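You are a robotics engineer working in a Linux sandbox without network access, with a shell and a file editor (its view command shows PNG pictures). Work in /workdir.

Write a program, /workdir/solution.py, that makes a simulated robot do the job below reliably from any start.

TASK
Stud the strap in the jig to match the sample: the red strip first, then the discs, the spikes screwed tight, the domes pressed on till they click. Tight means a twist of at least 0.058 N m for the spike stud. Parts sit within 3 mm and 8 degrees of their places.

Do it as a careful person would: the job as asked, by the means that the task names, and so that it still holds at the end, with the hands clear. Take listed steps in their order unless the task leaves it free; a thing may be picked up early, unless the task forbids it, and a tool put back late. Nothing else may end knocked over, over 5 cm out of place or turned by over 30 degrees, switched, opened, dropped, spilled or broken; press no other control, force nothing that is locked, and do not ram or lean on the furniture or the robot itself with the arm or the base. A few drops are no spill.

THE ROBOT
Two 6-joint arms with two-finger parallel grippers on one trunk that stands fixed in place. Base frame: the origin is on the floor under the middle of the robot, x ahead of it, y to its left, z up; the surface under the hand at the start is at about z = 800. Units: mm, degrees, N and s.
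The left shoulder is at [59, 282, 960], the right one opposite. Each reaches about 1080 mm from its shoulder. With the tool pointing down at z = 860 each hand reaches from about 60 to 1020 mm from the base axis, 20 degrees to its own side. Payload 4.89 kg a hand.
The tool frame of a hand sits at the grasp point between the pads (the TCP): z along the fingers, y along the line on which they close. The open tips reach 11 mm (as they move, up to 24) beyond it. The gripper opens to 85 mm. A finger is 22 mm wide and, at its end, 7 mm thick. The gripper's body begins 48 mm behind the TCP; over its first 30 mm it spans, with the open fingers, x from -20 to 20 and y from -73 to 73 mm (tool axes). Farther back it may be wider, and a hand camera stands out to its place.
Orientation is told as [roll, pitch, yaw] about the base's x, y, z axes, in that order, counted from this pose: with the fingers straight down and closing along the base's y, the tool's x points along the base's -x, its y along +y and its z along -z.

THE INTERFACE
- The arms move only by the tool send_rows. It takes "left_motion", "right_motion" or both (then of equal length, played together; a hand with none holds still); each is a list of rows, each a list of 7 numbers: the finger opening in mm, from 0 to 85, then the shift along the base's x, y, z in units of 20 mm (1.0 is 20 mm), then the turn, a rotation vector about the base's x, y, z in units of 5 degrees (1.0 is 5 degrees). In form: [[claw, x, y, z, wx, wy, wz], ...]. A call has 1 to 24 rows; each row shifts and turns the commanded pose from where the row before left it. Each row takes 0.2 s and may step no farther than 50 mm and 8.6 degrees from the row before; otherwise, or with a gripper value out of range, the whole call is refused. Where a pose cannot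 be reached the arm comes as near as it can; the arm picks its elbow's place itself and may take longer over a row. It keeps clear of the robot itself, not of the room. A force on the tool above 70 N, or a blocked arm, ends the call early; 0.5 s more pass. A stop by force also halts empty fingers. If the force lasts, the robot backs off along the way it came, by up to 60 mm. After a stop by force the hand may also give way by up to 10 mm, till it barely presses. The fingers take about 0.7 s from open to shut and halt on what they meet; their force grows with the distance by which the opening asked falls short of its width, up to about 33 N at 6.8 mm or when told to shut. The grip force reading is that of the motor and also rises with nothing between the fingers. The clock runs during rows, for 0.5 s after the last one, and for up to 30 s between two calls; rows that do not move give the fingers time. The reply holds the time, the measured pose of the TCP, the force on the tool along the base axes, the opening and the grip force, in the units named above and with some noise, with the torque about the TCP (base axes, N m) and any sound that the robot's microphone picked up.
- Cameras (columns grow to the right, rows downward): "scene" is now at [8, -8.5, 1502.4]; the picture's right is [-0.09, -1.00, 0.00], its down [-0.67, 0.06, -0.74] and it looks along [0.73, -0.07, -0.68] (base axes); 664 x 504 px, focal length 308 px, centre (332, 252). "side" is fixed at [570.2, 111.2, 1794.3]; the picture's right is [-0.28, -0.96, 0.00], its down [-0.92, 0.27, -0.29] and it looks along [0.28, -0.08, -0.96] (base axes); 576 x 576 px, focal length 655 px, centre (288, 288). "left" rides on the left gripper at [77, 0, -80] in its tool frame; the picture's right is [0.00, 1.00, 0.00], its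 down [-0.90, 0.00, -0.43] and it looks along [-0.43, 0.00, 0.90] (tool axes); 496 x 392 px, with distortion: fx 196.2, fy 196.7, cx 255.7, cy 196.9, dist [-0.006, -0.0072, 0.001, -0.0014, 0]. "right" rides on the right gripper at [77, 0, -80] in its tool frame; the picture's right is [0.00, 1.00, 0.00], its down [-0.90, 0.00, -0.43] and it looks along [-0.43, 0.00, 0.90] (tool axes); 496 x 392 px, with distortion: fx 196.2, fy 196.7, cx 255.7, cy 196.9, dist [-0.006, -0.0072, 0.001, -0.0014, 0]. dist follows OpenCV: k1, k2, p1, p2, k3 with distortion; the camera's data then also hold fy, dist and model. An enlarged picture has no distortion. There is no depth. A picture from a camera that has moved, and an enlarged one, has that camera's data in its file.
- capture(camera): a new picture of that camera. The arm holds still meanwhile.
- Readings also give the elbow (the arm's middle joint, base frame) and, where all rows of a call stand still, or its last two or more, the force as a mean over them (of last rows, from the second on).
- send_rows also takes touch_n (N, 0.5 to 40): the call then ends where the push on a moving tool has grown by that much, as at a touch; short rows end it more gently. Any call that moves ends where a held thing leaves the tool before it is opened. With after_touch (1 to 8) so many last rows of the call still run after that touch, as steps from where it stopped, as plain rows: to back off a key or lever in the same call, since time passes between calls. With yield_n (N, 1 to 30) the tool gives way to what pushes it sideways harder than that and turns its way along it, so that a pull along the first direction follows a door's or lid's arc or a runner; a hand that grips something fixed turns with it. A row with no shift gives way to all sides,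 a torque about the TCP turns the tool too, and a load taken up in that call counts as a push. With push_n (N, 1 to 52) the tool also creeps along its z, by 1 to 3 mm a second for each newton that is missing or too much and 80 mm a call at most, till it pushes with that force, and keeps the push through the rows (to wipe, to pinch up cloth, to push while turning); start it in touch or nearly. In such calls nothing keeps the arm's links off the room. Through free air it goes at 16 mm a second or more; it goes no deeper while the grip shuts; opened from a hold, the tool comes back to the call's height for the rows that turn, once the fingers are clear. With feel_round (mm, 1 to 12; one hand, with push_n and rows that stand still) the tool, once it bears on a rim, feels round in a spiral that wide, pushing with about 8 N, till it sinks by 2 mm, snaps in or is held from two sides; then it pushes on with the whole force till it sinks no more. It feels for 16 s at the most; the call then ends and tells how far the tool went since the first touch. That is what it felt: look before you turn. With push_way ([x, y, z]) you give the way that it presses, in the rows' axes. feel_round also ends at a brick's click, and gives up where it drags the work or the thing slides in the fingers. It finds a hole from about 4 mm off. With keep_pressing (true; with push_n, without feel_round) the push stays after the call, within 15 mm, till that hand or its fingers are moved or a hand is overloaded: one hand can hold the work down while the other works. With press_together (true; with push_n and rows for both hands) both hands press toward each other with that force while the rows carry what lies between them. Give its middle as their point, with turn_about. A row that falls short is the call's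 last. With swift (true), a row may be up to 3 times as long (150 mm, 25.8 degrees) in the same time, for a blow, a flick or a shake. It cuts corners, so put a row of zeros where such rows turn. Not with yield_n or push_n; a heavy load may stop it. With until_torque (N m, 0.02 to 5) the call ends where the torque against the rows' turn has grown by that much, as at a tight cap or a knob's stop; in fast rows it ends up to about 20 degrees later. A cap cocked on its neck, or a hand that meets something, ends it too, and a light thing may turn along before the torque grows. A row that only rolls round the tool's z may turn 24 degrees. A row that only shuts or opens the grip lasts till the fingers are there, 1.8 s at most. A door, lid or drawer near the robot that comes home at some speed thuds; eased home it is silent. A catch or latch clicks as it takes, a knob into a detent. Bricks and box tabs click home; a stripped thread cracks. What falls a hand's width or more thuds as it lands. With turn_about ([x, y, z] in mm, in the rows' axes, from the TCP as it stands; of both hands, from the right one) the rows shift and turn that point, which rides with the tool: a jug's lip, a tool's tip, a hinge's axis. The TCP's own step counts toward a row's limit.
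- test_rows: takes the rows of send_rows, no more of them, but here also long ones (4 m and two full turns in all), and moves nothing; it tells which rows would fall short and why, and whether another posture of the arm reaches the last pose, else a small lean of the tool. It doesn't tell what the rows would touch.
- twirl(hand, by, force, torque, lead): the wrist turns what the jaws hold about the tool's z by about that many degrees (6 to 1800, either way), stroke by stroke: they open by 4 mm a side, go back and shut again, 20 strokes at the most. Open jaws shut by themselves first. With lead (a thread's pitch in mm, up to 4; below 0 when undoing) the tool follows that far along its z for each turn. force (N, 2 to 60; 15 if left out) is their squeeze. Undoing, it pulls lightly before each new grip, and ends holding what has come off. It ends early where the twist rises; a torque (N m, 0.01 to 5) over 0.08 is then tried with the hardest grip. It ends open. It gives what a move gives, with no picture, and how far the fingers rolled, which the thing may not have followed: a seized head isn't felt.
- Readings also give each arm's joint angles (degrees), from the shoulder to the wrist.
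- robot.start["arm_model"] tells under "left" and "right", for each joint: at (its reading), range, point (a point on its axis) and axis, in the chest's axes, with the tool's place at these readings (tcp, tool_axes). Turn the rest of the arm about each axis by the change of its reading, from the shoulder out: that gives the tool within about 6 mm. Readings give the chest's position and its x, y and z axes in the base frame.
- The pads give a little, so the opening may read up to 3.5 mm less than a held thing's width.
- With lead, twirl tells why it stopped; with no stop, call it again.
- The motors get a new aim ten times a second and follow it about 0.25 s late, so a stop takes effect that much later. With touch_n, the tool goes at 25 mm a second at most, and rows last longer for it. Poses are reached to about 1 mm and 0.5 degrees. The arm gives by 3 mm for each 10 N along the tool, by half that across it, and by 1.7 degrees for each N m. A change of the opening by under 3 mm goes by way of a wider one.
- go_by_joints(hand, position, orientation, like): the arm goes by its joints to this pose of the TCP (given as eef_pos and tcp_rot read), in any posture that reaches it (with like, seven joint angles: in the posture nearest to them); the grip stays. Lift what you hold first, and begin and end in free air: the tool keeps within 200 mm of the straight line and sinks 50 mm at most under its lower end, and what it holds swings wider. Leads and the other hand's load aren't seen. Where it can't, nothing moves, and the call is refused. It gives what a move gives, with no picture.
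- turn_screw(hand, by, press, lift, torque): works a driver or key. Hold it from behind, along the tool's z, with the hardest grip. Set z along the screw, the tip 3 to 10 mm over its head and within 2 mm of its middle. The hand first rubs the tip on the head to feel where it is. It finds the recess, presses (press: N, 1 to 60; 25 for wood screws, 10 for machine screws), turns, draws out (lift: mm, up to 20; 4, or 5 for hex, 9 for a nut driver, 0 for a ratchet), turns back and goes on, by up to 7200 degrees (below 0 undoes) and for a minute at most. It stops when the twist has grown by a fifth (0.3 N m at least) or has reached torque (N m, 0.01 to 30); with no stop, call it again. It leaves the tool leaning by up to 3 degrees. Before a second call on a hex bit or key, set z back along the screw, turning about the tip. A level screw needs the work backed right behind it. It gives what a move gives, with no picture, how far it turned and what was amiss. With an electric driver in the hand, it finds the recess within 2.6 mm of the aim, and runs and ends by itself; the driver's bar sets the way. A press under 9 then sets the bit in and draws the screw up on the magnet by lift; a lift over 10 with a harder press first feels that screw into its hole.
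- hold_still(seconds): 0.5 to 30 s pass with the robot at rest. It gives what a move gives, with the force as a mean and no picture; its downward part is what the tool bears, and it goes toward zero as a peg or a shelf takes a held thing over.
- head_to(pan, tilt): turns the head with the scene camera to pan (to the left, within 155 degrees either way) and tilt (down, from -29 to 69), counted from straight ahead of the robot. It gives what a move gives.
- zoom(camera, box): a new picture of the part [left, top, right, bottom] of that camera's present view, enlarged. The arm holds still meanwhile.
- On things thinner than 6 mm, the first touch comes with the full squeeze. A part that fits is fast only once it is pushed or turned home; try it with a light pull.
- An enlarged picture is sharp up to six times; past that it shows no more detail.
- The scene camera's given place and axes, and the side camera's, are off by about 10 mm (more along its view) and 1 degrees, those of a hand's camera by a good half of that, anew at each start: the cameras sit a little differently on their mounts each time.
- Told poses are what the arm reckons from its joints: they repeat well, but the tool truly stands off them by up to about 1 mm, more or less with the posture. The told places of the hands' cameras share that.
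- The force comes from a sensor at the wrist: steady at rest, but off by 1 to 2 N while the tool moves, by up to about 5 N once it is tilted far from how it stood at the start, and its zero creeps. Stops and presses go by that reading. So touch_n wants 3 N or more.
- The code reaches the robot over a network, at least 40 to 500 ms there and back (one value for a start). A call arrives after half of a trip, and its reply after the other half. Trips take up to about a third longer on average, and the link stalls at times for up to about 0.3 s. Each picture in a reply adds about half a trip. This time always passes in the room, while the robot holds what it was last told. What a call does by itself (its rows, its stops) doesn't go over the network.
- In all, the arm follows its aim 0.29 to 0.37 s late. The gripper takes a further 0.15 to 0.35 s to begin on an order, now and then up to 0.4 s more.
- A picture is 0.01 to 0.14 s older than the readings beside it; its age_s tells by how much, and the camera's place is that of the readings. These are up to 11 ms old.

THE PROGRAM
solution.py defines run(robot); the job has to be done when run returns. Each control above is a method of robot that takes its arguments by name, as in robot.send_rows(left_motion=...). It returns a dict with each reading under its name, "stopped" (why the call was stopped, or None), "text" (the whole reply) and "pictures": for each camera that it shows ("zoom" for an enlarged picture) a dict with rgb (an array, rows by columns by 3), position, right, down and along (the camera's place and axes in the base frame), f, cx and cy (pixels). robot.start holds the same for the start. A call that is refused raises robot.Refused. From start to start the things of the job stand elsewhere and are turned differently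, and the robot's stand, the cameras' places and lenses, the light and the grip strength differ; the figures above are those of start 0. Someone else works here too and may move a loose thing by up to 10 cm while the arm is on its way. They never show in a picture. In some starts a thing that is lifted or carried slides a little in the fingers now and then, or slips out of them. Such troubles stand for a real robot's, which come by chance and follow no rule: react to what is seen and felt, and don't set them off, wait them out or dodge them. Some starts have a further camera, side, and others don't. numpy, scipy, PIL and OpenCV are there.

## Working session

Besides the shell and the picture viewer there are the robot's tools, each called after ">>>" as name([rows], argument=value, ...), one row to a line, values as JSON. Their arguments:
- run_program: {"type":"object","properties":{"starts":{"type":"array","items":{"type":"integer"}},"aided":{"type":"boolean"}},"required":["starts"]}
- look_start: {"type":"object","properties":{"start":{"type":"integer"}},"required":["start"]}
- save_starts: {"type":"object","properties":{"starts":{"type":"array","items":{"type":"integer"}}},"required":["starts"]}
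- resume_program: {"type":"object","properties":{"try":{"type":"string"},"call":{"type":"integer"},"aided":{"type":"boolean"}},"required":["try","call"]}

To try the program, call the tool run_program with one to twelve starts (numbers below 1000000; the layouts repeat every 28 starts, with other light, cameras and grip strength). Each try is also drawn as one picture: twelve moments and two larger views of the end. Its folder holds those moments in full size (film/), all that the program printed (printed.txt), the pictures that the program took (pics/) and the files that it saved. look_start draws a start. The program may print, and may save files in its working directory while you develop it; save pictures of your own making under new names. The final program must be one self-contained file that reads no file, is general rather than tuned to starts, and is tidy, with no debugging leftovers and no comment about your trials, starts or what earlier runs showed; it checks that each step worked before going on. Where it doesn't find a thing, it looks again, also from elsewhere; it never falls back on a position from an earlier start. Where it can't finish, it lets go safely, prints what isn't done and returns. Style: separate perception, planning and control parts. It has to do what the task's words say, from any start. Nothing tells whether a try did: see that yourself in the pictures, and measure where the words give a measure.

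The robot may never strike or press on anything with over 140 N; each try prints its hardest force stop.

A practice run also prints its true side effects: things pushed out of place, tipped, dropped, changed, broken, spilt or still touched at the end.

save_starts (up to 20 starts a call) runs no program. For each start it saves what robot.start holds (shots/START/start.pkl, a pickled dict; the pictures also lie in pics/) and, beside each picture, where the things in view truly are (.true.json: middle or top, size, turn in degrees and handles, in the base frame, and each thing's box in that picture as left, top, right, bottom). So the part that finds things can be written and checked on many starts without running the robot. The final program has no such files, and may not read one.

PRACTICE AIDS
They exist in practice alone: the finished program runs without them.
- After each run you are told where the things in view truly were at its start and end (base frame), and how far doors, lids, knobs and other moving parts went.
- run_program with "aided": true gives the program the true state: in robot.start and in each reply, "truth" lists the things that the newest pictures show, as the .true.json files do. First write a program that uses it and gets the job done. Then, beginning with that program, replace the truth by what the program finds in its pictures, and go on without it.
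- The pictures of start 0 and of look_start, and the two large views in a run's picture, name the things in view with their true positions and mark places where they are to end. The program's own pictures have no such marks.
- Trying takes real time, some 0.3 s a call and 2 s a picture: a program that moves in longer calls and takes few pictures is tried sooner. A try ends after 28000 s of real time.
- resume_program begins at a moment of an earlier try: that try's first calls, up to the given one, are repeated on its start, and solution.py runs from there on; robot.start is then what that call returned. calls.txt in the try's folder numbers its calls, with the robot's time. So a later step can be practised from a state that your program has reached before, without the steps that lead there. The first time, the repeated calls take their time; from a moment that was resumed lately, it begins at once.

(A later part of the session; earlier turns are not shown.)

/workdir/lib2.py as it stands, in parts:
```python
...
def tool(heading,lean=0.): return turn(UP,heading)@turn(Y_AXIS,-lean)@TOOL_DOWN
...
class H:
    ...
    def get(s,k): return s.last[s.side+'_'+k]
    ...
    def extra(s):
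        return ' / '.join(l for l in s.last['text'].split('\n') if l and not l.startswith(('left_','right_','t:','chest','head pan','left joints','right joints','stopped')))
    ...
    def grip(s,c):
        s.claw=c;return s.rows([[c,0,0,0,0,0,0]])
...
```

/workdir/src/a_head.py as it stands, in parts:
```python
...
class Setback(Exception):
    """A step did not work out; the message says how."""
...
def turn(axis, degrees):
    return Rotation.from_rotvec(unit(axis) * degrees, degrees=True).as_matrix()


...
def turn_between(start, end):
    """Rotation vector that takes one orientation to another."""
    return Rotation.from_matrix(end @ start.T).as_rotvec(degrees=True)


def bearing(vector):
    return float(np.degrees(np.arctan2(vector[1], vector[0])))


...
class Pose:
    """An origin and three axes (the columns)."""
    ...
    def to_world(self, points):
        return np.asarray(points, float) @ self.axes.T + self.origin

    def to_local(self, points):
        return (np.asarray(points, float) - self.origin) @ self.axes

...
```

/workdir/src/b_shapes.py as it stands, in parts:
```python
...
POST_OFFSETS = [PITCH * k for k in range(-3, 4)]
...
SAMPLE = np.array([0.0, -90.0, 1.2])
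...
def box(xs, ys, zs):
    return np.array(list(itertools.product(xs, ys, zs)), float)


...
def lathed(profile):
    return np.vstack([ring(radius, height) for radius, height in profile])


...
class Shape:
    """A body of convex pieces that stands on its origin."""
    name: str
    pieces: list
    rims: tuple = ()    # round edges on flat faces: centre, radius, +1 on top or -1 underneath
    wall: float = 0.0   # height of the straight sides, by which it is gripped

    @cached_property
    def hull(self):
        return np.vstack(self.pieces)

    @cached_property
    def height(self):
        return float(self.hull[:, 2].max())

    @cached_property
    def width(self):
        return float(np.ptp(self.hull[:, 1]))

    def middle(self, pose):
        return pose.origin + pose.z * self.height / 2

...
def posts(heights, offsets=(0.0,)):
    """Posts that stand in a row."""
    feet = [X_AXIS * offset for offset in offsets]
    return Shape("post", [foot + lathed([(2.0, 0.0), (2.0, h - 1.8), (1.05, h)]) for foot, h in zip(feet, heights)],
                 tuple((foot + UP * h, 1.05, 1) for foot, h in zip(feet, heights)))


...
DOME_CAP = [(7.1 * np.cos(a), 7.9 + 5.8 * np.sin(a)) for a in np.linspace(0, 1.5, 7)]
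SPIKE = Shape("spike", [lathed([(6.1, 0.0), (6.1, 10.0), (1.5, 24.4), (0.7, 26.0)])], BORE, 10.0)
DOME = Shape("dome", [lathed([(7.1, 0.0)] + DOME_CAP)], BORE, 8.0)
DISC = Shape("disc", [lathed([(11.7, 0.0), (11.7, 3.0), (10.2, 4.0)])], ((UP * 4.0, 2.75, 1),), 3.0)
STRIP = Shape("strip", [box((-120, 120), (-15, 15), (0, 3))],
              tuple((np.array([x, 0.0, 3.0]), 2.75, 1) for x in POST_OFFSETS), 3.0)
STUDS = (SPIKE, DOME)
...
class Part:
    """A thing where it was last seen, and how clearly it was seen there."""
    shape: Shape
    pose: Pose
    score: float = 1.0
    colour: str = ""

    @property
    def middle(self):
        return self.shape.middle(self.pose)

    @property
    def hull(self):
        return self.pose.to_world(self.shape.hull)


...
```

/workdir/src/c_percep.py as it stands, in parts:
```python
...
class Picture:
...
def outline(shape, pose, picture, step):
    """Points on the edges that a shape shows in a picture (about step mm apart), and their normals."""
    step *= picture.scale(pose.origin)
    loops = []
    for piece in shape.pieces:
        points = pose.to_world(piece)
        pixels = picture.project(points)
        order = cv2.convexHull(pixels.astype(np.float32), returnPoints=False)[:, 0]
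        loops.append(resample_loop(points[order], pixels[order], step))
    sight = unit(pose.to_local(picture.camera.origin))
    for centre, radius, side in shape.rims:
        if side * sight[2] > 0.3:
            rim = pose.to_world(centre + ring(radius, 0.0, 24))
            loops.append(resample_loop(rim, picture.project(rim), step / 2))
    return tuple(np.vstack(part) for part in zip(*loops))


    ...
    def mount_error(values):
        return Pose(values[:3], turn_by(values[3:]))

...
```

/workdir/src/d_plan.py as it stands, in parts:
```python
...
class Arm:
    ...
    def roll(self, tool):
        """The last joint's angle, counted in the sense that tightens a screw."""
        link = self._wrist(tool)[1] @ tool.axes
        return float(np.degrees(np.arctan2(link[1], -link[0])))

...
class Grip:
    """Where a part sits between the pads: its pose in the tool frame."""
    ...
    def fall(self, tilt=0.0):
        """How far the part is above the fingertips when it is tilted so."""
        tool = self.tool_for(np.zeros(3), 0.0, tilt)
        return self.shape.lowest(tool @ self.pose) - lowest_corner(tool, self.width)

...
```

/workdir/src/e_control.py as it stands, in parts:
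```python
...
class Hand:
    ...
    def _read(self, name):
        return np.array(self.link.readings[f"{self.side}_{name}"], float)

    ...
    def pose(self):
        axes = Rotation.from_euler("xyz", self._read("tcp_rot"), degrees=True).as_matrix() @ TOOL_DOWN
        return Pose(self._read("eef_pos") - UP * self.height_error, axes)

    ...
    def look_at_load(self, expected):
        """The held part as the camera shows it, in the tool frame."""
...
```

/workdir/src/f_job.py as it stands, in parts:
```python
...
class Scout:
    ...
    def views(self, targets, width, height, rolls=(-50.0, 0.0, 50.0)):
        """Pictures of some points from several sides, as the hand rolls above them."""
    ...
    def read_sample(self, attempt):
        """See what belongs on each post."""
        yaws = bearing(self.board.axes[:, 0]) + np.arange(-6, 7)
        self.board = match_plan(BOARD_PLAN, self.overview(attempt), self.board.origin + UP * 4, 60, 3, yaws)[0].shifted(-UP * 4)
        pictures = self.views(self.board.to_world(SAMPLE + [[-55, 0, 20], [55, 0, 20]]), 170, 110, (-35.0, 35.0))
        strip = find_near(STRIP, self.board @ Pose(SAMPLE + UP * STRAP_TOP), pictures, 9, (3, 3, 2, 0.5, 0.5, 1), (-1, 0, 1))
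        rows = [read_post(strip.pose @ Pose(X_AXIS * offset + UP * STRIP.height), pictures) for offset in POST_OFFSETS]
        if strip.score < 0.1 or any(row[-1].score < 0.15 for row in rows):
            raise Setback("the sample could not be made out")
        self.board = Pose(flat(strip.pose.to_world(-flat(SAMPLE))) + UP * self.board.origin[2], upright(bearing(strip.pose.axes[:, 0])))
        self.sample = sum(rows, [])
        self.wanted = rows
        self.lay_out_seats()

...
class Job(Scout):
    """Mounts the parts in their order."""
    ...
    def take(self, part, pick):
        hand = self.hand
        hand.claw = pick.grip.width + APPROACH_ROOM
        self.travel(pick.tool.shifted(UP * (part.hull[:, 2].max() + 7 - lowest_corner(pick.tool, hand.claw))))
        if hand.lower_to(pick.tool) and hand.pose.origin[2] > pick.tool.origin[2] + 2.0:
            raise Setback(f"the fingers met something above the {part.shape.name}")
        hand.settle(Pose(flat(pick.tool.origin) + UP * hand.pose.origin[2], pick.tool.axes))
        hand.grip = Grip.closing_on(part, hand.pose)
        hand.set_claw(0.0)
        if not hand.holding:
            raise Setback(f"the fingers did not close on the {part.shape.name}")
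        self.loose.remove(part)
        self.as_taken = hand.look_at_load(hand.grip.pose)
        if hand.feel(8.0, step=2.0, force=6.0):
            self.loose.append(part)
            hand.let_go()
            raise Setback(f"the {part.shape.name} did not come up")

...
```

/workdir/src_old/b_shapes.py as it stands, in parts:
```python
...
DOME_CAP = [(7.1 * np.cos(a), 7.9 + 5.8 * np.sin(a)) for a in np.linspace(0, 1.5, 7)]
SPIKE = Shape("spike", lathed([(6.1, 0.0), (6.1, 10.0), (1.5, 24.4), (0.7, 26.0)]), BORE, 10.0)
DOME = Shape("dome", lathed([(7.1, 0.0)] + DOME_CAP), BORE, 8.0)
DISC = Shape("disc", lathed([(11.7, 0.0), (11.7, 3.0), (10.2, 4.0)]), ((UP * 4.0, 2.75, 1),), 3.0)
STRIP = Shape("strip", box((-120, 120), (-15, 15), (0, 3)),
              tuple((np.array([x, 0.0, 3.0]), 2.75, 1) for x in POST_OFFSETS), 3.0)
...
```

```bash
        """Put the held part over its post and make it fast."""
        hand, seat = self.hand, move.seat
        grip, shape = hand.grip, seat.shape
        for _ in range(3):
            if shape is not STRIP:
                self.locate_post(seat)
            tool = self.tool_at(seat, move.heading)
            self.travel(tool.shifted(UP * (seat.stub + 4.0)))
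            self.check_load()
            hand.settle(tool.shifted(UP * (seat.stub + 3.0)))
            hand.feel(tool.origin[2] - 2.0 - hand.pose.origin[2])
            if self.make_fast(seat, tool):
                break
            hand.rise(seat.stub + 4.0 - (hand.pose.origin[2] - tool.origin[2]))
        else:
            raise Setback(f"the {shape.name} would not go on its post")
        hand.let_go()
        seat.filled = True
        self.inspect(seat)

    def tool_at(self, seat, heading):
        """The tool pose at which the held part is home on its seat."""
        hand, foot = self.hand, seat.pose.origin
        if seat.shape is SPIKE:
            axes = hand.arm.with_roll(screwing_pose(hand.arm, foot), -STROKE).axes
            return Pose(foot - axes @ hand.grip.pose.origin, axes)
        if seat.shape is STRIP:
            heading = bearing(seat.pose.axes[:, 0] * np.sign(direction(heading) @ seat.pose.axes[:, 0]))
        return hand.grip.tool_for(foot, heading)

    def make_fast(self, seat, tool):
        """Tells whether the part has gone over its post and, if it is a stud, is now fast on it."""
        hand = self.hand
        proud = hand.pose.origin[2] - tool.origin[2]
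        if seat.shape is SPIKE:
            return self.screw(seat, tool)
        if seat.shape is DOME:
            return proud < seat.stub - 1.8 and self.click()
        return proud < max(hand.grip.fall(), 0.0) + 2.0

    def click(self):
        for force in (12.0, 20.0):
            self.hand.press(force)
            if self.hand.tug():
                return True
        return False

    def screw(self, seat, tool):
        hand = self.hand
        hand.rise(-0.7)
        hand.stroke()
        if not hand.tug():
            hand.set_claw(0.0)
            return False
        axis = Pose(seat.pose.origin - tool.z * hand.grip.pose.origin[2], tool.axes)
        travel = seat.stub - THREAD_ENTRY
        turns = travel / THREAD_PITCH
        snug = False
        for stroke in range(1, int(2.5 * turns)):
            hand.go_back(axis.shifted(UP * max(travel - THREAD_PITCH * stroke, 0.5)))
            if snug or stroke > turns + 2:
                if hand.tighten() > TIGHT_TWIST + 0.015:
                    return True
                snug = False
            else:
                snug = hand.stroke()
        hand.let_go()
        seat.filled = True
        raise Setback("a spike does not get tight")

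    def inspect(self, seat):
        """Look whether a part sits on its seat."""
        shape = seat.shape
        if shape is STRIP:
            pictures = self.views(seat.pose.to_world([[-62, 0, 3], [62, 0, 3]]), 150, 80, (-40.0, 40.0))
        else:
            pictures = self.views([seat.middle], 60, 55, (-40.0, 40.0))
        seen = find_near(shape, seat.pose, pictures, 4, (2, 2, 3, 4, 4, 2), heights=(0, 2, 4))
        if seen.score < CLEAR_SIGHT or not sits_on(seen, seat):
            seat.filled = False
            self.lost_at = seat.middle
            if seen.score > CLEAR_SIGHT:
                seen.colour = seat.colour
                self.loose.append(seen)
            raise Setback(f"the {shape.name} does not sit on its seat")

    def recover(self):
        """Free the hand after a setback."""
        hand = self.hand
        if hand.holding:
            hand.feel(10.0, step=2.5, force=6.0)
            self.put_down(self.way_back())
        else:
            self.lost_at = hand.pose.to_world(UP * 24)
            hand.let_go()

    def way_back(self):
        """A move that puts the held part down somewhere."""
        hand = self.hand
        pick = Pick(hand.arm, hand.pose, hand.grip, 0.0)
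        planner = Planner([hand.arm], self.board, Part(hand.grip.shape, hand.held), self.standing())
        if hand.grip.shape is STRIP:
            along = bearing(self.board.axes[:, 0] * np.sign(hand.held.axes[:, 0] @ self.board.axes[:, 0]))
            return Move(pick, along, 0.0, spot=self.board.to_world(STRIP_REST))
        tilt = 0.0 if hand.grip.pose.tilt > 135 else 88.0 * np.sign(hand.held.axes[2, 0])
        for spot in planner.free_spots:
            move = planner.setting_down(pick, spot, tilt=tilt)
            if move:
                return move
        raise Setback(f"there is no room to put the {hand.grip.shape.name} down")


def sits_on(part, seat):
    offset = part.pose.origin - seat.pose.origin
    return np.hypot(*offset[:2]) < 3.0 and abs(offset[2]) < 1.8 and part.pose.tilt < (1.0 if part.shape is STRIP else 7.0)


def run(robot):
    job = Job(robot)
    try:
        job.prepare()
        for shape in (STRIP, DISC, SPIKE, DOME):
            job.mount_all(shape)
        print("the strap is studded like the sample")
    except Setback as setback:
        print(f"gave up: {setback}")
        print("not done:", ", ".join(seat.shape.name for seat in job.seats if not seat.filled) or "anything")
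    if job.hand:
        job.park(job.hand)
E
python3 - <<'E'
c=open('/workdir/src/c_percep.py').read()
c=c.replace("def __init__(self, data, mount_error=Pose(np.zeros(3))):","def __init__(self, data, mount_error=Pose(np.zeros(3)), height_error=0.0):")
c=c.replace('''self.told = Pose(np.array(data["position"], float), axes.as_matrix())''','''self.told = Pose(np.array(data["position"], float) - UP * height_error, axes.as_matrix())''')
c=c.replace('''

def plan_view(''','''

def read_post(foot, pictures):
    """The parts that the sample has at one post, from its strip upward."""
    pictures = [picture for picture in pictures if picture.contains(picture.project(foot.origin), 14 * picture.scale(foot.origin))]
    if not pictures:
        raise Setback("the sample was not wholly in view")
    colour, parts = disc_colour(foot, pictures), []
    if colour != "red":
        parts.append(Part(DISC, foot, colour=colour))
        foot = foot.shifted(UP * DISC.height)
    studs = [find_near(shape, foot, pictures, 2, (1, 1, 1, 1, 1, 1)) for shape in STUDS]
    return parts + [max(studs, key=lambda stud: stud.score)]


def plan_view(''')
c=c.rstrip('\n')+'\n\n\n'
open('/workdir/src/c_percep.py','w').write(c)
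s=open('/workdir/src/d_plan.py').read().rstrip('\n')+'\n\n\n';open('/workdir/src/d_plan.py','w').write(s)
E
cat > t11.py <<'E'
from dev import *
for s in (3,4,6,11,17,19,21,22):
    D=load(s);P=D['pics'];B=D['board']
    pics=P('sample')
    strip=find_near(STRIP,B@Pose(SAMPLE+UP*4+[3,-4,0]),pics,9,(3,3,2,.5,.5,1),(-1,0,1))
    rows=[read_post(strip.pose@Pose(X_AXIS*o+UP*3),pics) for o in POST_OFFSETS]
    print(s,B.to_local(strip.pose.origin),'%.2f'%strip.score,[(r[0].colour,r[-1].shape.name,round(r[-1].score,2)) for r in rows])
    for k in('left','right'):
        pics=[p for p in P('strip') if p.d['side']==k]
        f=find_near(STRIP,B@Pose(STRIP_REST+[3,4,0]),pics,9,(3,3,3,2,2,2),np.arange(-2,2.1,.5),(-8,-4,0,4))
        row=posts([12,9]*3+[12],POST_OFFSETS)
        g=find_near(row,B@Pose(np.array([3,-2,4.])),pics,7,(2,2,3,.05,.3,1),(-1.4,-.7,0,.7,1.4),(-2,0,2))
        print('    ',k,B.to_local(f.pose.origin),turn_between(B.axes,f.pose.axes),'%.2f'%f.score,'row',B.to_local(g.pose.origin),turn_between(B.axes,g.pose.axes),'%.2f'%g.score)
E
python3 t11.py
```

```text
3 [ -0.98 -90.43   5.43] 0.23 [('brass', 'spike', 0.3), ('', 'spike', 0.27), ('teal', 'spike', 0.28), ('', 'dome', 0.24), ('teal', 'spike', 0.27), ('', 'dome', 0.23), ('brass', 'spike', 0.17)]
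     left [-1.   81.37  8.09] [ 0.14  4.06 -0.36] 0.52 row [-1.5   1.42  4.16] [ 0.01 -0.12 -0.34] 0.29
     right [-0.16 80.06  9.74] [-0.    2.54  0.  ] 0.55 row [-0.13  0.07  5.79] [-0.01  0.01  0.07] 0.31
4 [ -0.21 -89.07   6.89] 0.21 [('brass', 'spike', 0.37), ('', 'dome', 0.27), ('teal', 'spike', 0.32), ('', 'dome', 0.24), ('teal', 'spike', 0.3), ('', 'dome', 0.21), ('brass', 'spike', 0.2)]
     left [-1.93 79.89  8.76] [ 0.24  5.82 -0.63] 0.47 row [-1.27 -0.44  4.14] [-0.   -0.12 -0.75] 0.33
     right [ 0.48 80.84  9.74] [ 0.42  2.78 -0.22] 0.49 row [ 0.52 -0.22  7.25] [ 0.05 -0.02 -0.34] 0.27
6 [ -1.83 -88.91   5.32] 0.23 [('brass', 'spike', 0.41), ('', 'dome', 0.34), ('teal', 'spike', 0.38), ('', 'dome', 0.32), ('teal', 'spike', 0.3), ('', 'dome', 0.26), ('brass', 'spike', 0.33)]
     left [-0.88 79.93 10.87] [0.27 5.01 0.43] 0.55 row [-0.23 -0.27  6.38] [ 0.02 -0.02  0.35] 0.36
     right [ 1.24 79.22 10.87] [-0.4  5.8 -0.5] 0.50 row [ 0.29 -0.92  6.19] [ 0.04  0.07 -0.32] 0.27
11 [ -2.12 -88.97   6.5 ] 0.21 [('brass', 'spike', 0.31), ('', 'dome', 0.26), ('teal', 'spike', 0.34), ('', 'dome', 0.28), ('teal', 'spike', 0.3), ('', 'dome', 0.28), ('brass', 'dome', 0.21)]
     left [-0.71 79.88  8.63] [0.99 7.33 1.03] 0.44 row [1.62 1.09 1.92] [0.04 0.05 0.46] 0.29
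     right [ 0.6  80.18 10.12] [ 0.26  4.93 -0.5 ] 0.50 row [-0.6  -0.74  6.13] [ 0.1  -0.04 -0.53] 0.30
17 [ -3.11 -91.29   4.81] 0.22 [('brass', 'spike', 0.24), ('', 'spike', 0.25), ('teal', 'spike', 0.29), ('', 'dome', 0.23), ('teal', 'spike', 0.24), ('', 'spike', 0.19), ('brass', 'spike', 0.19)]
     left [-0.49 80.69  8.84] [0.06 3.93 0.03] 0.51 row [-0.58  0.7   5.33] [-0.06 -0.12 -0.1 ] 0.33
     right [-0.75 79.76  8.94] [ 0.1   3.1  -0.24] 0.54 row [-1.04 -0.37  5.01] [-0.01 -0.13 -0.11] 0.35
19 [  1.75 -88.95   7.49] 0.23 [('brass', 'spike', 0.41), ('', 'dome', 0.28), ('teal', 'spike', 0.33), ('', 'dome', 0.27), ('teal', 'spike', 0.29), ('', 'dome', 0.23), ('brass', 'spike', 0.34)]
     left [ 1.24 79.83  8.49] [-0.09  4.89 -0.26] 0.54 row [ 1.15 -0.68  4.83] [-0.    0.11 -0.21] 0.36
     right [ 0.69 80.69  9.14] [-0.25  5.47 -0.19] 0.52 row [0.65 0.34 4.95] [-0.03 -0.22 -0.05] 0.33
21 [  0.64 -88.92   5.36] 0.22 [('brass', 'spike', 0.33), ('', 'dome', 0.2), ('teal', 'spike', 0.3), ('', 'dome', 0.26), ('teal', 'spike', 0.32), ('', 'dome', 0.28), ('brass', 'spike', 0.37)]
     left [ 0.74 81.06  7.14] [0.2  5.11 0.35] 0.53 row [0.96 0.86 2.69] [ 0.04 -0.09  0.19] 0.32
     right [-0.48 80.8   8.36] [ 0.09  5.31 -0.26] 0.54 row [-0.7   0.11  5.03] [ 0.    0.06 -0.22] 0.34
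22 [  0.39 -88.97   6.53] 0.25 [('brass', 'spike', 0.26), ('', 'dome', 0.25), ('teal', 'spike', 0.31), ('', 'dome', 0.26), ('teal', 'spike', 0.32), ('', 'dome', 0.25), ('brass', 'spike', 0.37)]
     left [ 0.33 80.8   6.75] [0.31 5.81 0.18] 0.52 row [0.22 0.75 2.85] [ 0.04 -0.08  0.04] 0.33
     right [ 0.32 81.28  9.69] [ 0.    6.02 -0.56] 0.49 row [-0.27  1.14  5.99] [-0.01 -0.31 -0.36] 0.22
```

```bash
cd /workdir; python3 - <<'E'
b=open('src/b_shapes.py').read()
b=b.replace('''    """A body of convex pieces that stands on its origin."""
    name: str
    pieces: list
''','''    """A body that stands on its origin."""
    name: str
    hull: np.ndarray
''').replace('''    @cached_property
    def hull(self):
        return np.vstack(self.pieces)

''','').replace('''by which it is gripped
''','''by which it is gripped
    pieces: tuple = ()  # convex pieces whose outlines show in a picture, if not the whole hull
''')
b=b.replace('[lathed([(6.1, 0.0), (6.1, 10.0), (1.5, 24.4), (0.7, 26.0)])],','lathed([(6.1, 0.0), (6.1, 10.0), (1.5, 24.4), (0.7, 26.0)]),')
b=b.replace('[lathed([(7.1, 0.0)] + DOME_CAP)],','lathed([(7.1, 0.0)] + DOME_CAP),')
b=b.replace('[lathed([(11.7, 0.0), (11.7, 3.0), (10.2, 4.0)])],','lathed([(11.7, 0.0), (11.7, 3.0), (10.2, 4.0)]),')
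b=b.replace('[box((-120, 120), (-15, 15), (0, 3))],','box((-120, 120), (-15, 15), (0, 3)),').replace("for x in POST_OFFSETS), 3.0)","for x in POST_OFFSETS), 3.0,\n              (box((-120, 120), (-15, 15), [3]),))")
b=b.replace('''    return Shape("post", [foot + lathed([(2.0, 0.0), (2.0, h - 1.8), (1.05, h)]) for foot, h in zip(feet, heights)],
                 tuple((foot + UP * h, 1.05, 1) for foot, h in zip(feet, heights)))''','''    pieces = tuple(foot + lathed([(2.0, 0.0), (2.0, h - 1.8), (1.05, h)]) for foot, h in zip(feet, heights))
    return Shape("post", np.vstack(pieces), tuple((foot + UP * h, 1.05, 1) for foot, h in zip(feet, heights)), 0.0, pieces)''')
open('src/b_shapes.py','w').write(b)
c=open('src/c_percep.py').read()
c=c.replace("for piece in shape.pieces:","for piece in shape.pieces or (shape.hull,):")
c=c.replace("find_near(shape, foot, pictures, 2, (1, 1, 1, 1, 1, 1))","find_near(shape, foot, pictures, 4, (1, 1, 1, 1, 1, 1))")
open('src/c_percep.py','w').write(c)
j=open('src/f_job.py').read()
j=j.replace("self.views(self.board.to_world(SAMPLE + [[-55, 0, 20], [55, 0, 20]]), 170, 110, (-35.0, 35.0))","self.views(self.board.to_world(SAMPLE + np.outer([-80, 0, 80], X_AXIS) + UP * 15), 125, 85, (-35.0, 35.0))")
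j=j.replace('''        self.as_taken = hand.look_at_load(hand.grip.pose)
''','''        self.as_taken = hand.look_at_load(hand.grip.pose)
        if part.shape is STRIP:
            hand.grip = hand.grip.aligned_with(self.as_taken.pose)
''')
open('src/f_job.py','w').write(j)
s=open('src/d_plan.py').read()
s=s.replace('''    @property
    def width(self):
        return self.shape.height if''','''    def aligned_with(self, seen):
        """The same grip, with the part turned about its own z as a picture shows it."""
        yaw = bearing(self.pose.axes.T @ seen.axes[:, 0])
        return Grip(self.shape, self.pose @ Pose(np.zeros(3), turn(UP, yaw)))

    @property
    def width(self):
        return self.shape.height if''')
open('src/d_plan.py','w').write(s)
E
python3 t11.py | grep -v "^[0-9]"
cat > hooks.py <<'E'


# ================================================================ development only
import time as _time, traceback as _tb, pickle as _pk
np.set_printoptions(precision=2, suppress=True, linewidth=200)
_T0 = _time.time()
class _Spy:
    def __init__(s, r):
        s._r = r; s.start = r.start; s.Refused = r.Refused; s.truth = {}; s.last_truth = []; s.t = 0; s.npic = 0; s.calls = 0
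    def __getattr__(s, n):
        f = getattr(s._r, n)
        def g(**k):
            r = f(**k); s.calls += 1
            if 't' in r: s.t = r['t']
            if r.get('pictures'):
                s.npic += 1
                T = r.get('truth') or []; s.last_truth = T if isinstance(T, list) else T['things']
            st = r.get('stopped') or ''
            if (st and 'changed by as much' not in st and 'torque grew' not in st) or r.get('heard'):
                _log('      !', st[:200], r.get('heard') or '')
            return r
        return g
_SPY = None; _JOB = None; _REC = []
def _log(*a): print('[%4.0f|%4.0f|c%d]' % (_SPY.t, _time.time() - _T0, _SPY.calls), *a, flush=True)
def _truth(name, near, r=30):
    L = [t for t in _SPY.last_truth if name in t['name'] and 'board' not in t['name'] and gap(t['centre'], near) < r]
    return min(L, key=lambda t: gap(t['centre'], near), default=None)
_NAME = {'spike': 'spike stud', 'dome': 'dome stud', 'disc': 'concho', 'strip': 'red leather'}
def _cmp(p):
    if p is None: return 'None'
    t = _truth(_NAME[p.shape.name], p.middle)
    s = '%s%s %.2f at %s tilt %.0f' % (p.shape.name, ' ' + p.colour if p.colour else '', p.score, _JOB.board.to_local(p.middle).round(1), p.pose.tilt)
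    return s + (' err %s true tilt %s' % ((p.middle - t['centre']).round(1), t.get('tilt')) if t else ' NO TRUTH')
def _hs(h): return 'g%.1f/%.0f F%s' % (h.opening, h._read('grip_force'), h._read('force'))
def _wrap(cls, name, before=None, after=None):
    f = getattr(cls, name)
    def g(self, *a, **k):
        if before: before(self, *a, **k)
        r = f(self, *a, **k)
        if after: after(self, r, *a, **k)
        return r
    setattr(cls, name, g)
def _rec(kind, pics, **k):
    _REC.append(dict(kind=kind, board=(_JOB.board.origin, _JOB.board.axes), truth=_SPY.last_truth, pics=[(p.index, p.camera.origin, p.camera.axes, p.focal, p.centre) for p in pics], **k))
    _pk.dump(_REC, open('rec.pkl', 'wb'))
def _pose(p): return p.origin, p.axes
_wrap(Hand, 'look', after=lambda s, r, *a: setattr(r, 'index', _SPY.npic))
_wrap(Scout, 'views', after=lambda s, r, targets, width, *a, **k: _rec('views', r, targets=np.array(targets), width=width, caller=_tb.extract_stack()[-3].name))
_wrap(Scout, 'calibrate_camera', after=lambda s, r, a: _log('cal', s.hand.side, s.hand.mount_error.origin, turn_between(np.eye(3), s.hand.mount_error.axes), 'board', s.board.origin))
_wrap(Scout, 'read_sample', after=lambda s, r, a: _log('sample', s.board.origin, [(w[0].colour, w[-1].shape.name, round(w[-1].score, 2)) for w in s.wanted]))
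_wrap(Scout, 'locate_row', after=lambda s, r: _log('row', s.hand.side, r.origin, '%.2f' % bearing(r.axes[:, 0])))
_wrap(Scout, 'feel_board', after=lambda s, r, a: _log('felt', s.hand.side, s.board.origin, 'herr %.2f' % s.hand.height_error, s.hand.mount_error.origin))
_wrap(Scout, 'look_closely', after=lambda s, r, p: _log('  close', s.hand.side, 'guess %s %.2f t%.0f %s ->' % (p.shape.name, p.score, p.pose.tilt, s.board.to_local(p.middle)[:2].round()), _cmp(r)))
_wrap(Scout, 'search', before=lambda s, sh, around, most: _log('search', [x.name for x in sh], s.board.to_local(around).round(), most))
_wrap(Scout, 'shift_board', before=lambda s, o: _log('  post shift', o[:2], 'strap', (_truth('waist strap', s.board.origin, 50) or {}).get('centre'), 'board', (s.board.origin + o)[:2]))
def _mv(s, part, pick): _log('take', s.hand.side, part.shape.name, 'lean %.0f head %.0f x %.1f hold %.1f' % (np.degrees(np.arcsin(-pick.tool.axes[2, 0])), bearing(-pick.tool.axes[:, 0]), pick.grip.pose.origin[0], pick.grip.hold))
_wrap(Job, 'take', before=_mv, after=lambda s, r, *a: _log('  taken', _hs(s.hand), s.hand.grip.pose.origin))
def _load(s, r, exp):
    g = s.grip.pose; t = _truth(_NAME[r.shape.name], r.shape.middle(s.held))
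    _log('  load %.2f' % r.score, 'd', r.middle - r.shape.middle(g), turn_between(g.axes, r.pose.axes).round(1), 'true', t and ((np.array(t['centre']) - r.shape.middle(s.held)).round(1), t.get('tilt'), t.get('yaw')), _hs(s))
_wrap(Hand, 'look_at_load', after=_load)
_wrap(Job, 'put_down', before=lambda s, m: _log('put down', s.board.to_local(m.spot)[:2], 'head %.0f tilt %.0f fall %.1f' % (m.heading, m.tilt, s.hand.grip.fall(m.tilt))))
_wrap(Job, 'make_fast', before=lambda s, seat, tool: _log('  down at', s.board.to_local(seat.pose.origin)[0].round(), 'off', s.hand.pose.origin - tool.origin, turn_between(tool.axes, s.hand.pose.axes).round(1), 'lean %.1f' % (180 - tool.tilt), _hs(s.hand)), after=lambda s, r, *a: _log('  fast', r))
_wrap(Hand, 'tug', after=lambda s, r: _log('  tug', r, _hs(s)))
_wrap(Hand, 'stroke', after=lambda s, r: _log('  stroke', r, 'roll %.0f twist %.2f' % (s.arm.roll(s.pose), s.twist), s.pose.origin, _hs(s)))
_wrap(Hand, 'tighten', after=lambda s, r: _log('  tighten %.3f' % r, 'roll %.0f' % s.arm.roll(s.pose), _hs(s)))
_fn = find_near
def find_near(shape, pose, pictures, *a, **k):
    r = _fn(shape, pose, pictures, *a, **k); who = _tb.extract_stack()[-2].name
    if who == 'inspect': _log('  inspect', _cmp(r), 'off', r.pose.origin - pose.origin, 'tilt %.1f' % r.pose.tilt)
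    elif who in ('locate_row', 'locate_post', 'read_sample'): _log('  ', who, '%.2f' % r.score, r.pose.origin - pose.origin)
    return r
_run = run
_init = Job.__init__
def _ini(s, r):
    global _JOB
    _init(s, r); _JOB = s
Job.__init__ = _ini
def run(robot):
    global _SPY, _T0
    _T0 = _time.time(); _SPY = _Spy(robot)
    try: _run(_SPY)
    except Exception: print(_tb.format_exc())
    _log('end', _SPY.npic, 'pictures')
E
cat > build.sh <<'E'
#!/bin/bash
# build.sh [extra.py ...] : development build; build.sh final : the plain program
cd /workdir
if [ "$1" = final ]; then cat src/*.py > solution.py; else cat src/*.py hooks.py "$@" > solution.py; fi
python3 -c "import ast;ast.parse(open('solution.py').read())" && python3 -c "import solution"
E
chmod +x build.sh; cat > x_short.py <<'E'
_ma = Job.mount_all
def _m(s, shape):
    if shape is SPIKE: raise Setback('enough')
    _ma(s, shape)
Job.mount_all = _m
E
./build.sh x_short.py
```

```text
     left [-1.   81.4   7.55] [-0.02 -0.86 -0.42] 0.53 row [-1.5   1.42  4.16] [ 0.01 -0.12 -0.34] 0.29
     right [-0.14 80.02  9.3 ] [ 0.11 -1.18  0.03] 0.56 row [-0.13  0.07  5.79] [-0.01  0.01  0.07] 0.31
     left [-0.48 79.83  7.58] [-0.03 -0.17 -0.8 ] 0.58 row [-1.27 -0.44  4.14] [-0.   -0.12 -0.75] 0.33
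     right [ 0.59 80.67  9.31] [ 0.72 -2.91 -0.14] 0.50 row [ 0.52 -0.22  7.25] [ 0.05 -0.02 -0.34] 0.27
     left [-0.89 79.67 10.64] [0.21 0.19 0.37] 0.61 row [-0.23 -0.27  6.38] [ 0.02 -0.02  0.35] 0.36
     right [ 1.02 78.96 10.19] [-0.16 -0.09 -0.31] 0.56 row [ 0.29 -0.92  6.19] [ 0.04  0.07 -0.32] 0.27
     left [ 0.05 79.82  7.52] [0.81 1.2  0.86] 0.53 row [1.62 1.09 1.92] [0.04 0.05 0.46] 0.29
     right [ 0.4  79.76  9.53] [ 0.5  -0.83 -0.33] 0.56 row [-0.6  -0.74  6.13] [ 0.1  -0.04 -0.53] 0.30
     left [-0.47 80.66  8.18] [-0.15 -1.42 -0.02] 0.51 row [-0.58  0.7   5.33] [-0.06 -0.12 -0.1 ] 0.33
     right [-0.74 79.69  8.34] [ 0.32 -1.72 -0.2 ] 0.53 row [-1.04 -0.37  5.01] [-0.01 -0.13 -0.11] 0.35
     left [ 1.15 79.63  7.95] [-0.38 -0.68 -0.37] 0.57 row [ 1.15 -0.68  4.83] [-0.    0.11 -0.21] 0.36
     right [ 0.42 80.43  8.37] [-0.04 -0.33 -0.04] 0.59 row [0.65 0.34 4.95] [-0.03 -0.22 -0.05] 0.33
     left [ 0.78 80.78  6.63] [ 0.03 -0.39  0.24] 0.57 row [0.96 0.86 2.69] [ 0.04 -0.09  0.19] 0.32
     right [-0.47 80.49  7.93] [ 0.36 -0.35 -0.13] 0.58 row [-0.7   0.11  5.03] [ 0.    0.06 -0.22] 0.34
     left [ 0.34 80.47  6.5 ] [0.18 0.47 0.15] 0.58 row [0.22 0.75 2.85] [ 0.04 -0.08  0.04] 0.33
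     right [ 0.28 81.22  8.64] [ 0.11 -0.   -0.49] 0.55 row [-0.27  1.14  5.99] [-0.01 -0.31 -0.36] 0.22
```

>>> run_program(starts=[3,8], aided=true)

```text
start 3: the program ran to its end; ended at 142 s after 118 calls; force stops 0; side effects: none; picture: runs/017_start3/film.png
truly, at the start (base frame, mm): red leather strip middle [535.0, 90.0, 818.0], turned -90.0 degrees; brass concho disc middle [575.0, 290.0, 819.0], turned 90.0 degrees; teal concho disc middle [575.0, 350.0, 819.0], turned 90.0 degrees; teal concho disc middle [650.0, 290.0, 819.0], turned 90.0 degrees; brass concho disc middle [650.0, 350.0, 819.0], turned 90.0 degrees; spike stud middle [686.0, -128.0, 822.0], turned -163.0 degrees; spike stud middle [692.0, -180.0, 822.0], turned -44.0 degrees; spike stud middle [589.0, -90.0, 822.0], turned 110.0 degrees; spike stud middle [630.0, -210.0, 822.0], turned 135.0 degrees; dome stud middle [592.0, -245.0, 808.0], turned -20.0 degrees; dome stud middle [745.0, -204.0, 807.0], turned -91.0 degrees; dome stud middle [600.0, -176.0, 816.0], turned 160.0 degrees; waist strap middle [615.0, 90.0, 817.0], turned -90.0 degrees; studding board middle [615.0, 90.0, 810.0], turned -90.0 degrees; sample card middle [695.0, 90.0, 828.0], turned -90.0 degrees; iron pattern weight middle [540.0, 450.0, 824.0], turned 90.0 degrees
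truly, at the end (base frame, mm): red leather strip middle [535.0, 90.0, 818.0], turned -90.0 degrees; brass concho disc middle [575.0, 290.0, 819.0], turned 90.0 degrees; teal concho disc middle [575.0, 350.0, 819.0], turned 90.0 degrees; teal concho disc middle [650.0, 290.0, 819.0], turned 90.0 degrees; brass concho disc middle [650.0, 350.0, 819.0], turned 90.0 degrees; spike stud middle [686.0, -128.0, 822.0], turned -163.0 degrees; spike stud middle [692.0, -180.0, 822.0], turned -44.0 degrees; spike stud middle [589.0, -90.0, 822.0], turned 110.0 degrees; spike stud middle [630.0, -210.0, 822.0], turned 135.0 degrees; dome stud middle [592.0, -245.0, 808.0], turned -20.0 degrees; dome stud middle [745.0, -204.0, 807.0], turned -91.0 degrees; dome stud middle [600.0, -176.0, 816.0], turned 160.0 degrees; pen pot middle [550.0, 590.0, 849.0], turned 90.0 degrees; iron pattern weight middle [540.0, 450.0, 824.0], turned 90.0 degrees; iron pattern weight middle [615.0, 495.0, 824.0], turned 90.0 degrees; blank pattern card middle [525.0, -417.0, 801.0], turned 100.0 degrees
[  30|  40|c18] cal left [4.41 3.65 4.08] [-0.3  -0.03  0.05] board [620.35 128.35 809.01]
[  38|  54|c28]    read_sample 0.35 [-0.62  0.45  0.16]
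[  38|  54|c28] sample [614.06  88.6  809.01] [('brass', 'spike', 0.37), ('', 'dome', 0.43), ('teal', 'spike', 0.38), ('', 'dome', 0.43), ('teal', 'spike', 0.41), ('', 'dome', 0.44), ('brass', 'spike', 0.45)]
[  45|  65|c37]    locate_row 0.32 [-0.02  0.73 -0.56]
[  45|  65|c37] row left [614.04  89.32 812.45] 89.86
[  54|  77|c41] felt left [614.04  89.32 808.63] herr 0.00 [4.4  3.72 3.92]
[  54|  77|c41] search ['disc'] [230.   3.   8.] 1
[  66|  95|c53]   close left guess disc 0.49 t7 [260.  40.] -> disc teal 0.39 at [259.6  40.4  10.6] tilt 0 err [-0.7 -1.   0.3] true tilt 0
[  72| 104|c59]   close left guess disc 0.40 t9 [200. -35.] -> disc teal 0.40 at [199.8 -34.8  10.5] tilt 1 err [-0.7 -1.   0.1] true tilt 0
[  78| 112|c65]   close left guess disc 0.35 t8 [260. -34.] -> disc brass 0.32 at [259.9 -34.4  11.2] tilt 6 err [-1.  -0.9  0.8] true tilt 0
[  83| 120|c71]   close left guess disc 0.30 t11 [200.  40.] -> disc brass 0.37 at [200.   40.5  11.1] tilt 5 err [-1.  -0.6  0.7] true tilt 0
[ 108| 149|c86] cal right [ 3.41 10.41  2.69] [-0.15  0.34 -0.03] board [614.04  89.32 808.63]
[ 114| 160|c95]    locate_row 0.14 [0.88 1.53 1.67]
setback: the posts could not be made out
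[ 120| 170|c104]    locate_row 0.24 [0.64 0.7  3.34]
[ 120| 170|c104] row right [614.68  90.03 815.97] 89.95
setback: the strap was not felt where it was seen
[ 136| 196|c117]    locate_row 0.10 [0.47 0.47 1.06]
setback: the posts could not be made out
gave up: the posts could not be made out
not done: strip, disc, spike, dome, disc, spike, dome, disc, spike, dome, disc, spike
[ 142| 202|c118] end 61 pictures

start 8: the program ran to its end; ended at 782 s after 680 calls; force stops 0; side effects: none; picture: runs/017_start8/film.png
truly, at the start (base frame, mm): red leather strip middle [915.0, 60.0, 818.0], turned 90.0 degrees; brass concho disc middle [875.0, -140.0, 819.0], turned -90.0 degrees; teal concho disc middle [875.0, -200.0, 819.0], turned -90.0 degrees; teal concho disc middle [800.0, -140.0, 819.0], turned -90.0 degrees; brass concho disc middle [800.0, -200.0, 819.0], turned -90.0 degrees; spike stud middle [806.0, 234.0, 822.0], turned -84.0 degrees; spike stud middle [801.0, 333.0, 822.0], turned -95.0 degrees; spike stud middle [692.0, 299.0, 806.0], turned 92.0 degrees; spike stud middle [916.0, 446.0, 814.0], turned -35.0 degrees; dome stud middle [862.0, 225.0, 816.0], turned -15.0 degrees; dome stud middle [728.0, 257.0, 816.0], turned -4.0 degrees; dome stud middle [838.0, 387.0, 807.0], turned -27.0 degrees; pencil middle [550.0, -180.0, 804.0], turned -22.0 degrees; eraser middle [600.0, -300.0, 806.0], turned -40.0 degrees; red tie string middle [358.0, -146.0, 801.0]; tape measure middle [576.0, 397.0, 808.0], its own corners [[521.0, 655.0, 812.0], [644.0, 34.0, 816.0], [644.0, 35.0, 800.0], [522.0, 644.0, 800.0]], 50% lying open
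truly, at the end (base frame, mm): red leather strip middle [835.0, 61.0, 814.0], turned 90.0 degrees; brass concho disc middle [834.0, 162.0, 818.0], turned -64.0 degrees; teal concho disc middle [836.0, 26.0, 818.0], turned -15.0 degrees; teal concho disc middle [835.0, 94.0, 818.0], turned -82.0 degrees; brass concho disc middle [835.0, -41.0, 818.0], turned -75.0 degrees; spike stud middle [806.0, 234.0, 822.0], turned -84.0 degrees; spike stud middle [801.0, 333.0, 822.0], turned -95.0 degrees; spike stud middle [692.0, 299.0, 806.0], turned 92.0 degrees; spike stud middle [916.0, 446.0, 814.0], turned -35.0 degrees; dome stud middle [862.0, 225.0, 816.0], turned -15.0 degrees; dome stud middle [728.0, 257.0, 816.0], turned -4.0 degrees; dome stud middle [838.0, 387.0, 807.0], turned -27.0 degrees; foil wrapped pen middle [541.0, 662.0, 805.0], turned -8.0 degrees; amber ballpoint pen middle [544.0, 672.0, 804.0], turned -7.0 degrees; card trimming middle [368.0, 596.0, 800.0], its own corners [[287.0, 680.0, 800.0], [370.0, 583.0, 801.0], [457.0, 521.0, 801.0], [442.0, 539.0, 801.0]], 100% lying open; waist tab pattern middle [605.0, 572.0, 803.0], turned -90.0 degrees
r [-0.3  0.7 -0.5] true tilt 0
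[ 665| 972|c602]   close left guess disc 0.45 t1 [200. -35.] -> disc teal 0.43 at [200.6 -35.6  10.3] tilt 1 err [-0.4 -0.1 -0.3] true tilt 0
[ 681| 992|c610]   close right guess disc 0.43 t1 [201. -36.] -> disc teal 0.44 at [199.9 -35.5  10.2] tilt 1 err [-0.3  0.6 -0.5] true tilt 0
[ 695|1011|c617]   close left guess disc 0.44 t1 [200. -35.] -> disc teal 0.42 at [200.6 -35.7  10.6] tilt 1 err [-0.5 -0.  -0.1] true tilt 0
[ 711|1031|c625]   close right guess disc 0.42 t1 [201. -36.] -> disc teal 0.40 at [199.8 -35.4  10.1] tilt 1 err [-0.2  0.7 -0.5] true tilt 0
[ 711|1032|c625] take right disc lean 5 head 6 x 4.8 hold 2.8
[ 718|1042|c630]   load 0.37 d [0.52 0.5  0.  ] [ 0.3  0.4 -0.1] true (array([ 0.3, -0. ,  0.1]), 0, -90.0) g23.5/35 F[ 0.4 -0.8  0.4]
[ 720|1047|c631]   taken g23.5/35 F[ 0.2 -0.1 -0.8] [ 4.75 -0.   21.35]
[ 725|1060|c637]    locate_post 0.37 [ 0.18  0.21 -0.13]
[ 725|1060|c637]   post shift [0.18 0.21] strap [835.0, 60.0, 817.0] board [834.88  60.85]
[ 728|1066|c639]   load 0.35 d [1.08 0.73 0.01] [ 0.2  0.5 -0.1] true (array([ 0.1,  0.2, -0.2]), 1, -81.0) g23.5/34 F[-0.2 -0.2 -0.1]
[ 734|1077|c642]   down at -34.0 off [-0.48  0.12  3.34] [ 0.2 -0.2 -0. ] lean 5.3 g23.5/36 F[ 0.  -0.5  0.2]
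[ 734|1077|c642]   fast True
[ 741|1088|c649]   inspect disc 0.35 at [-34.1  -0.3   8.7] tilt 1 err [-0.5  0.9 -0.9] true tilt 0 off [-0.26  0.08 -0.28] tilt 0.6
[ 746|1097|c655]   close right guess disc 0.40 t0 [200.  39.] -> disc brass 0.34 at [200.3  39.6  10.3] tilt 1 err [-0.1  0.7 -0.4] true tilt 0
[ 746|1097|c655] take right disc lean 15 head 4 x 7.1 hold 2.9
[ 753|1107|c660]   load 0.40 d [0.66 0.6  0.01] [-0.4  1.2  0.2] true (array([0.1, 0. , 0.2]), 1, -90.0) g24.0/35 F[-0.2 -0.1 -0.3]
[ 755|1110|c661]   taken g24.0/34 F[-0.2 -0.6 -0.9] [ 6.7  -0.   21.26]
[ 761|1122|c667]    locate_post 0.40 [ 0.23 -0.   -0.47]
[ 761|1122|c667]   post shift [ 0.23 -0.  ] strap [835.0, 60.0, 817.0] board [835.11  60.85]
[ 764|1128|c669]   load 0.38 d [0.43 0.75 0.01] [-0.6  1.2  0.3] true (array([0.2, 0.3, 0.6]), 1, -64.0) g24.0/34 F[ 0.1 -0.7 -0.8]
[ 768|1137|c671]   down at -102.0 off [-0.41  0.1   3.97] [ 0.1 -0.   0.2] lean 14.7 g24.0/35 F[-0.4 -0.5  0.8]
[ 768|1137|c671]   fast True
[ 776|1151|c678]   inspect disc 0.29 at [-101.6   -0.6    8.7] tilt 2 err [ 0.2  0.5 -0.9] true tilt 0 off [-0.65 -0.44 -0.29] tilt 2.2
gave up: enough
not done: spike, dome, spike, dome, spike, dome, spike
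[ 782|1157|c680] end 309 pictures
```

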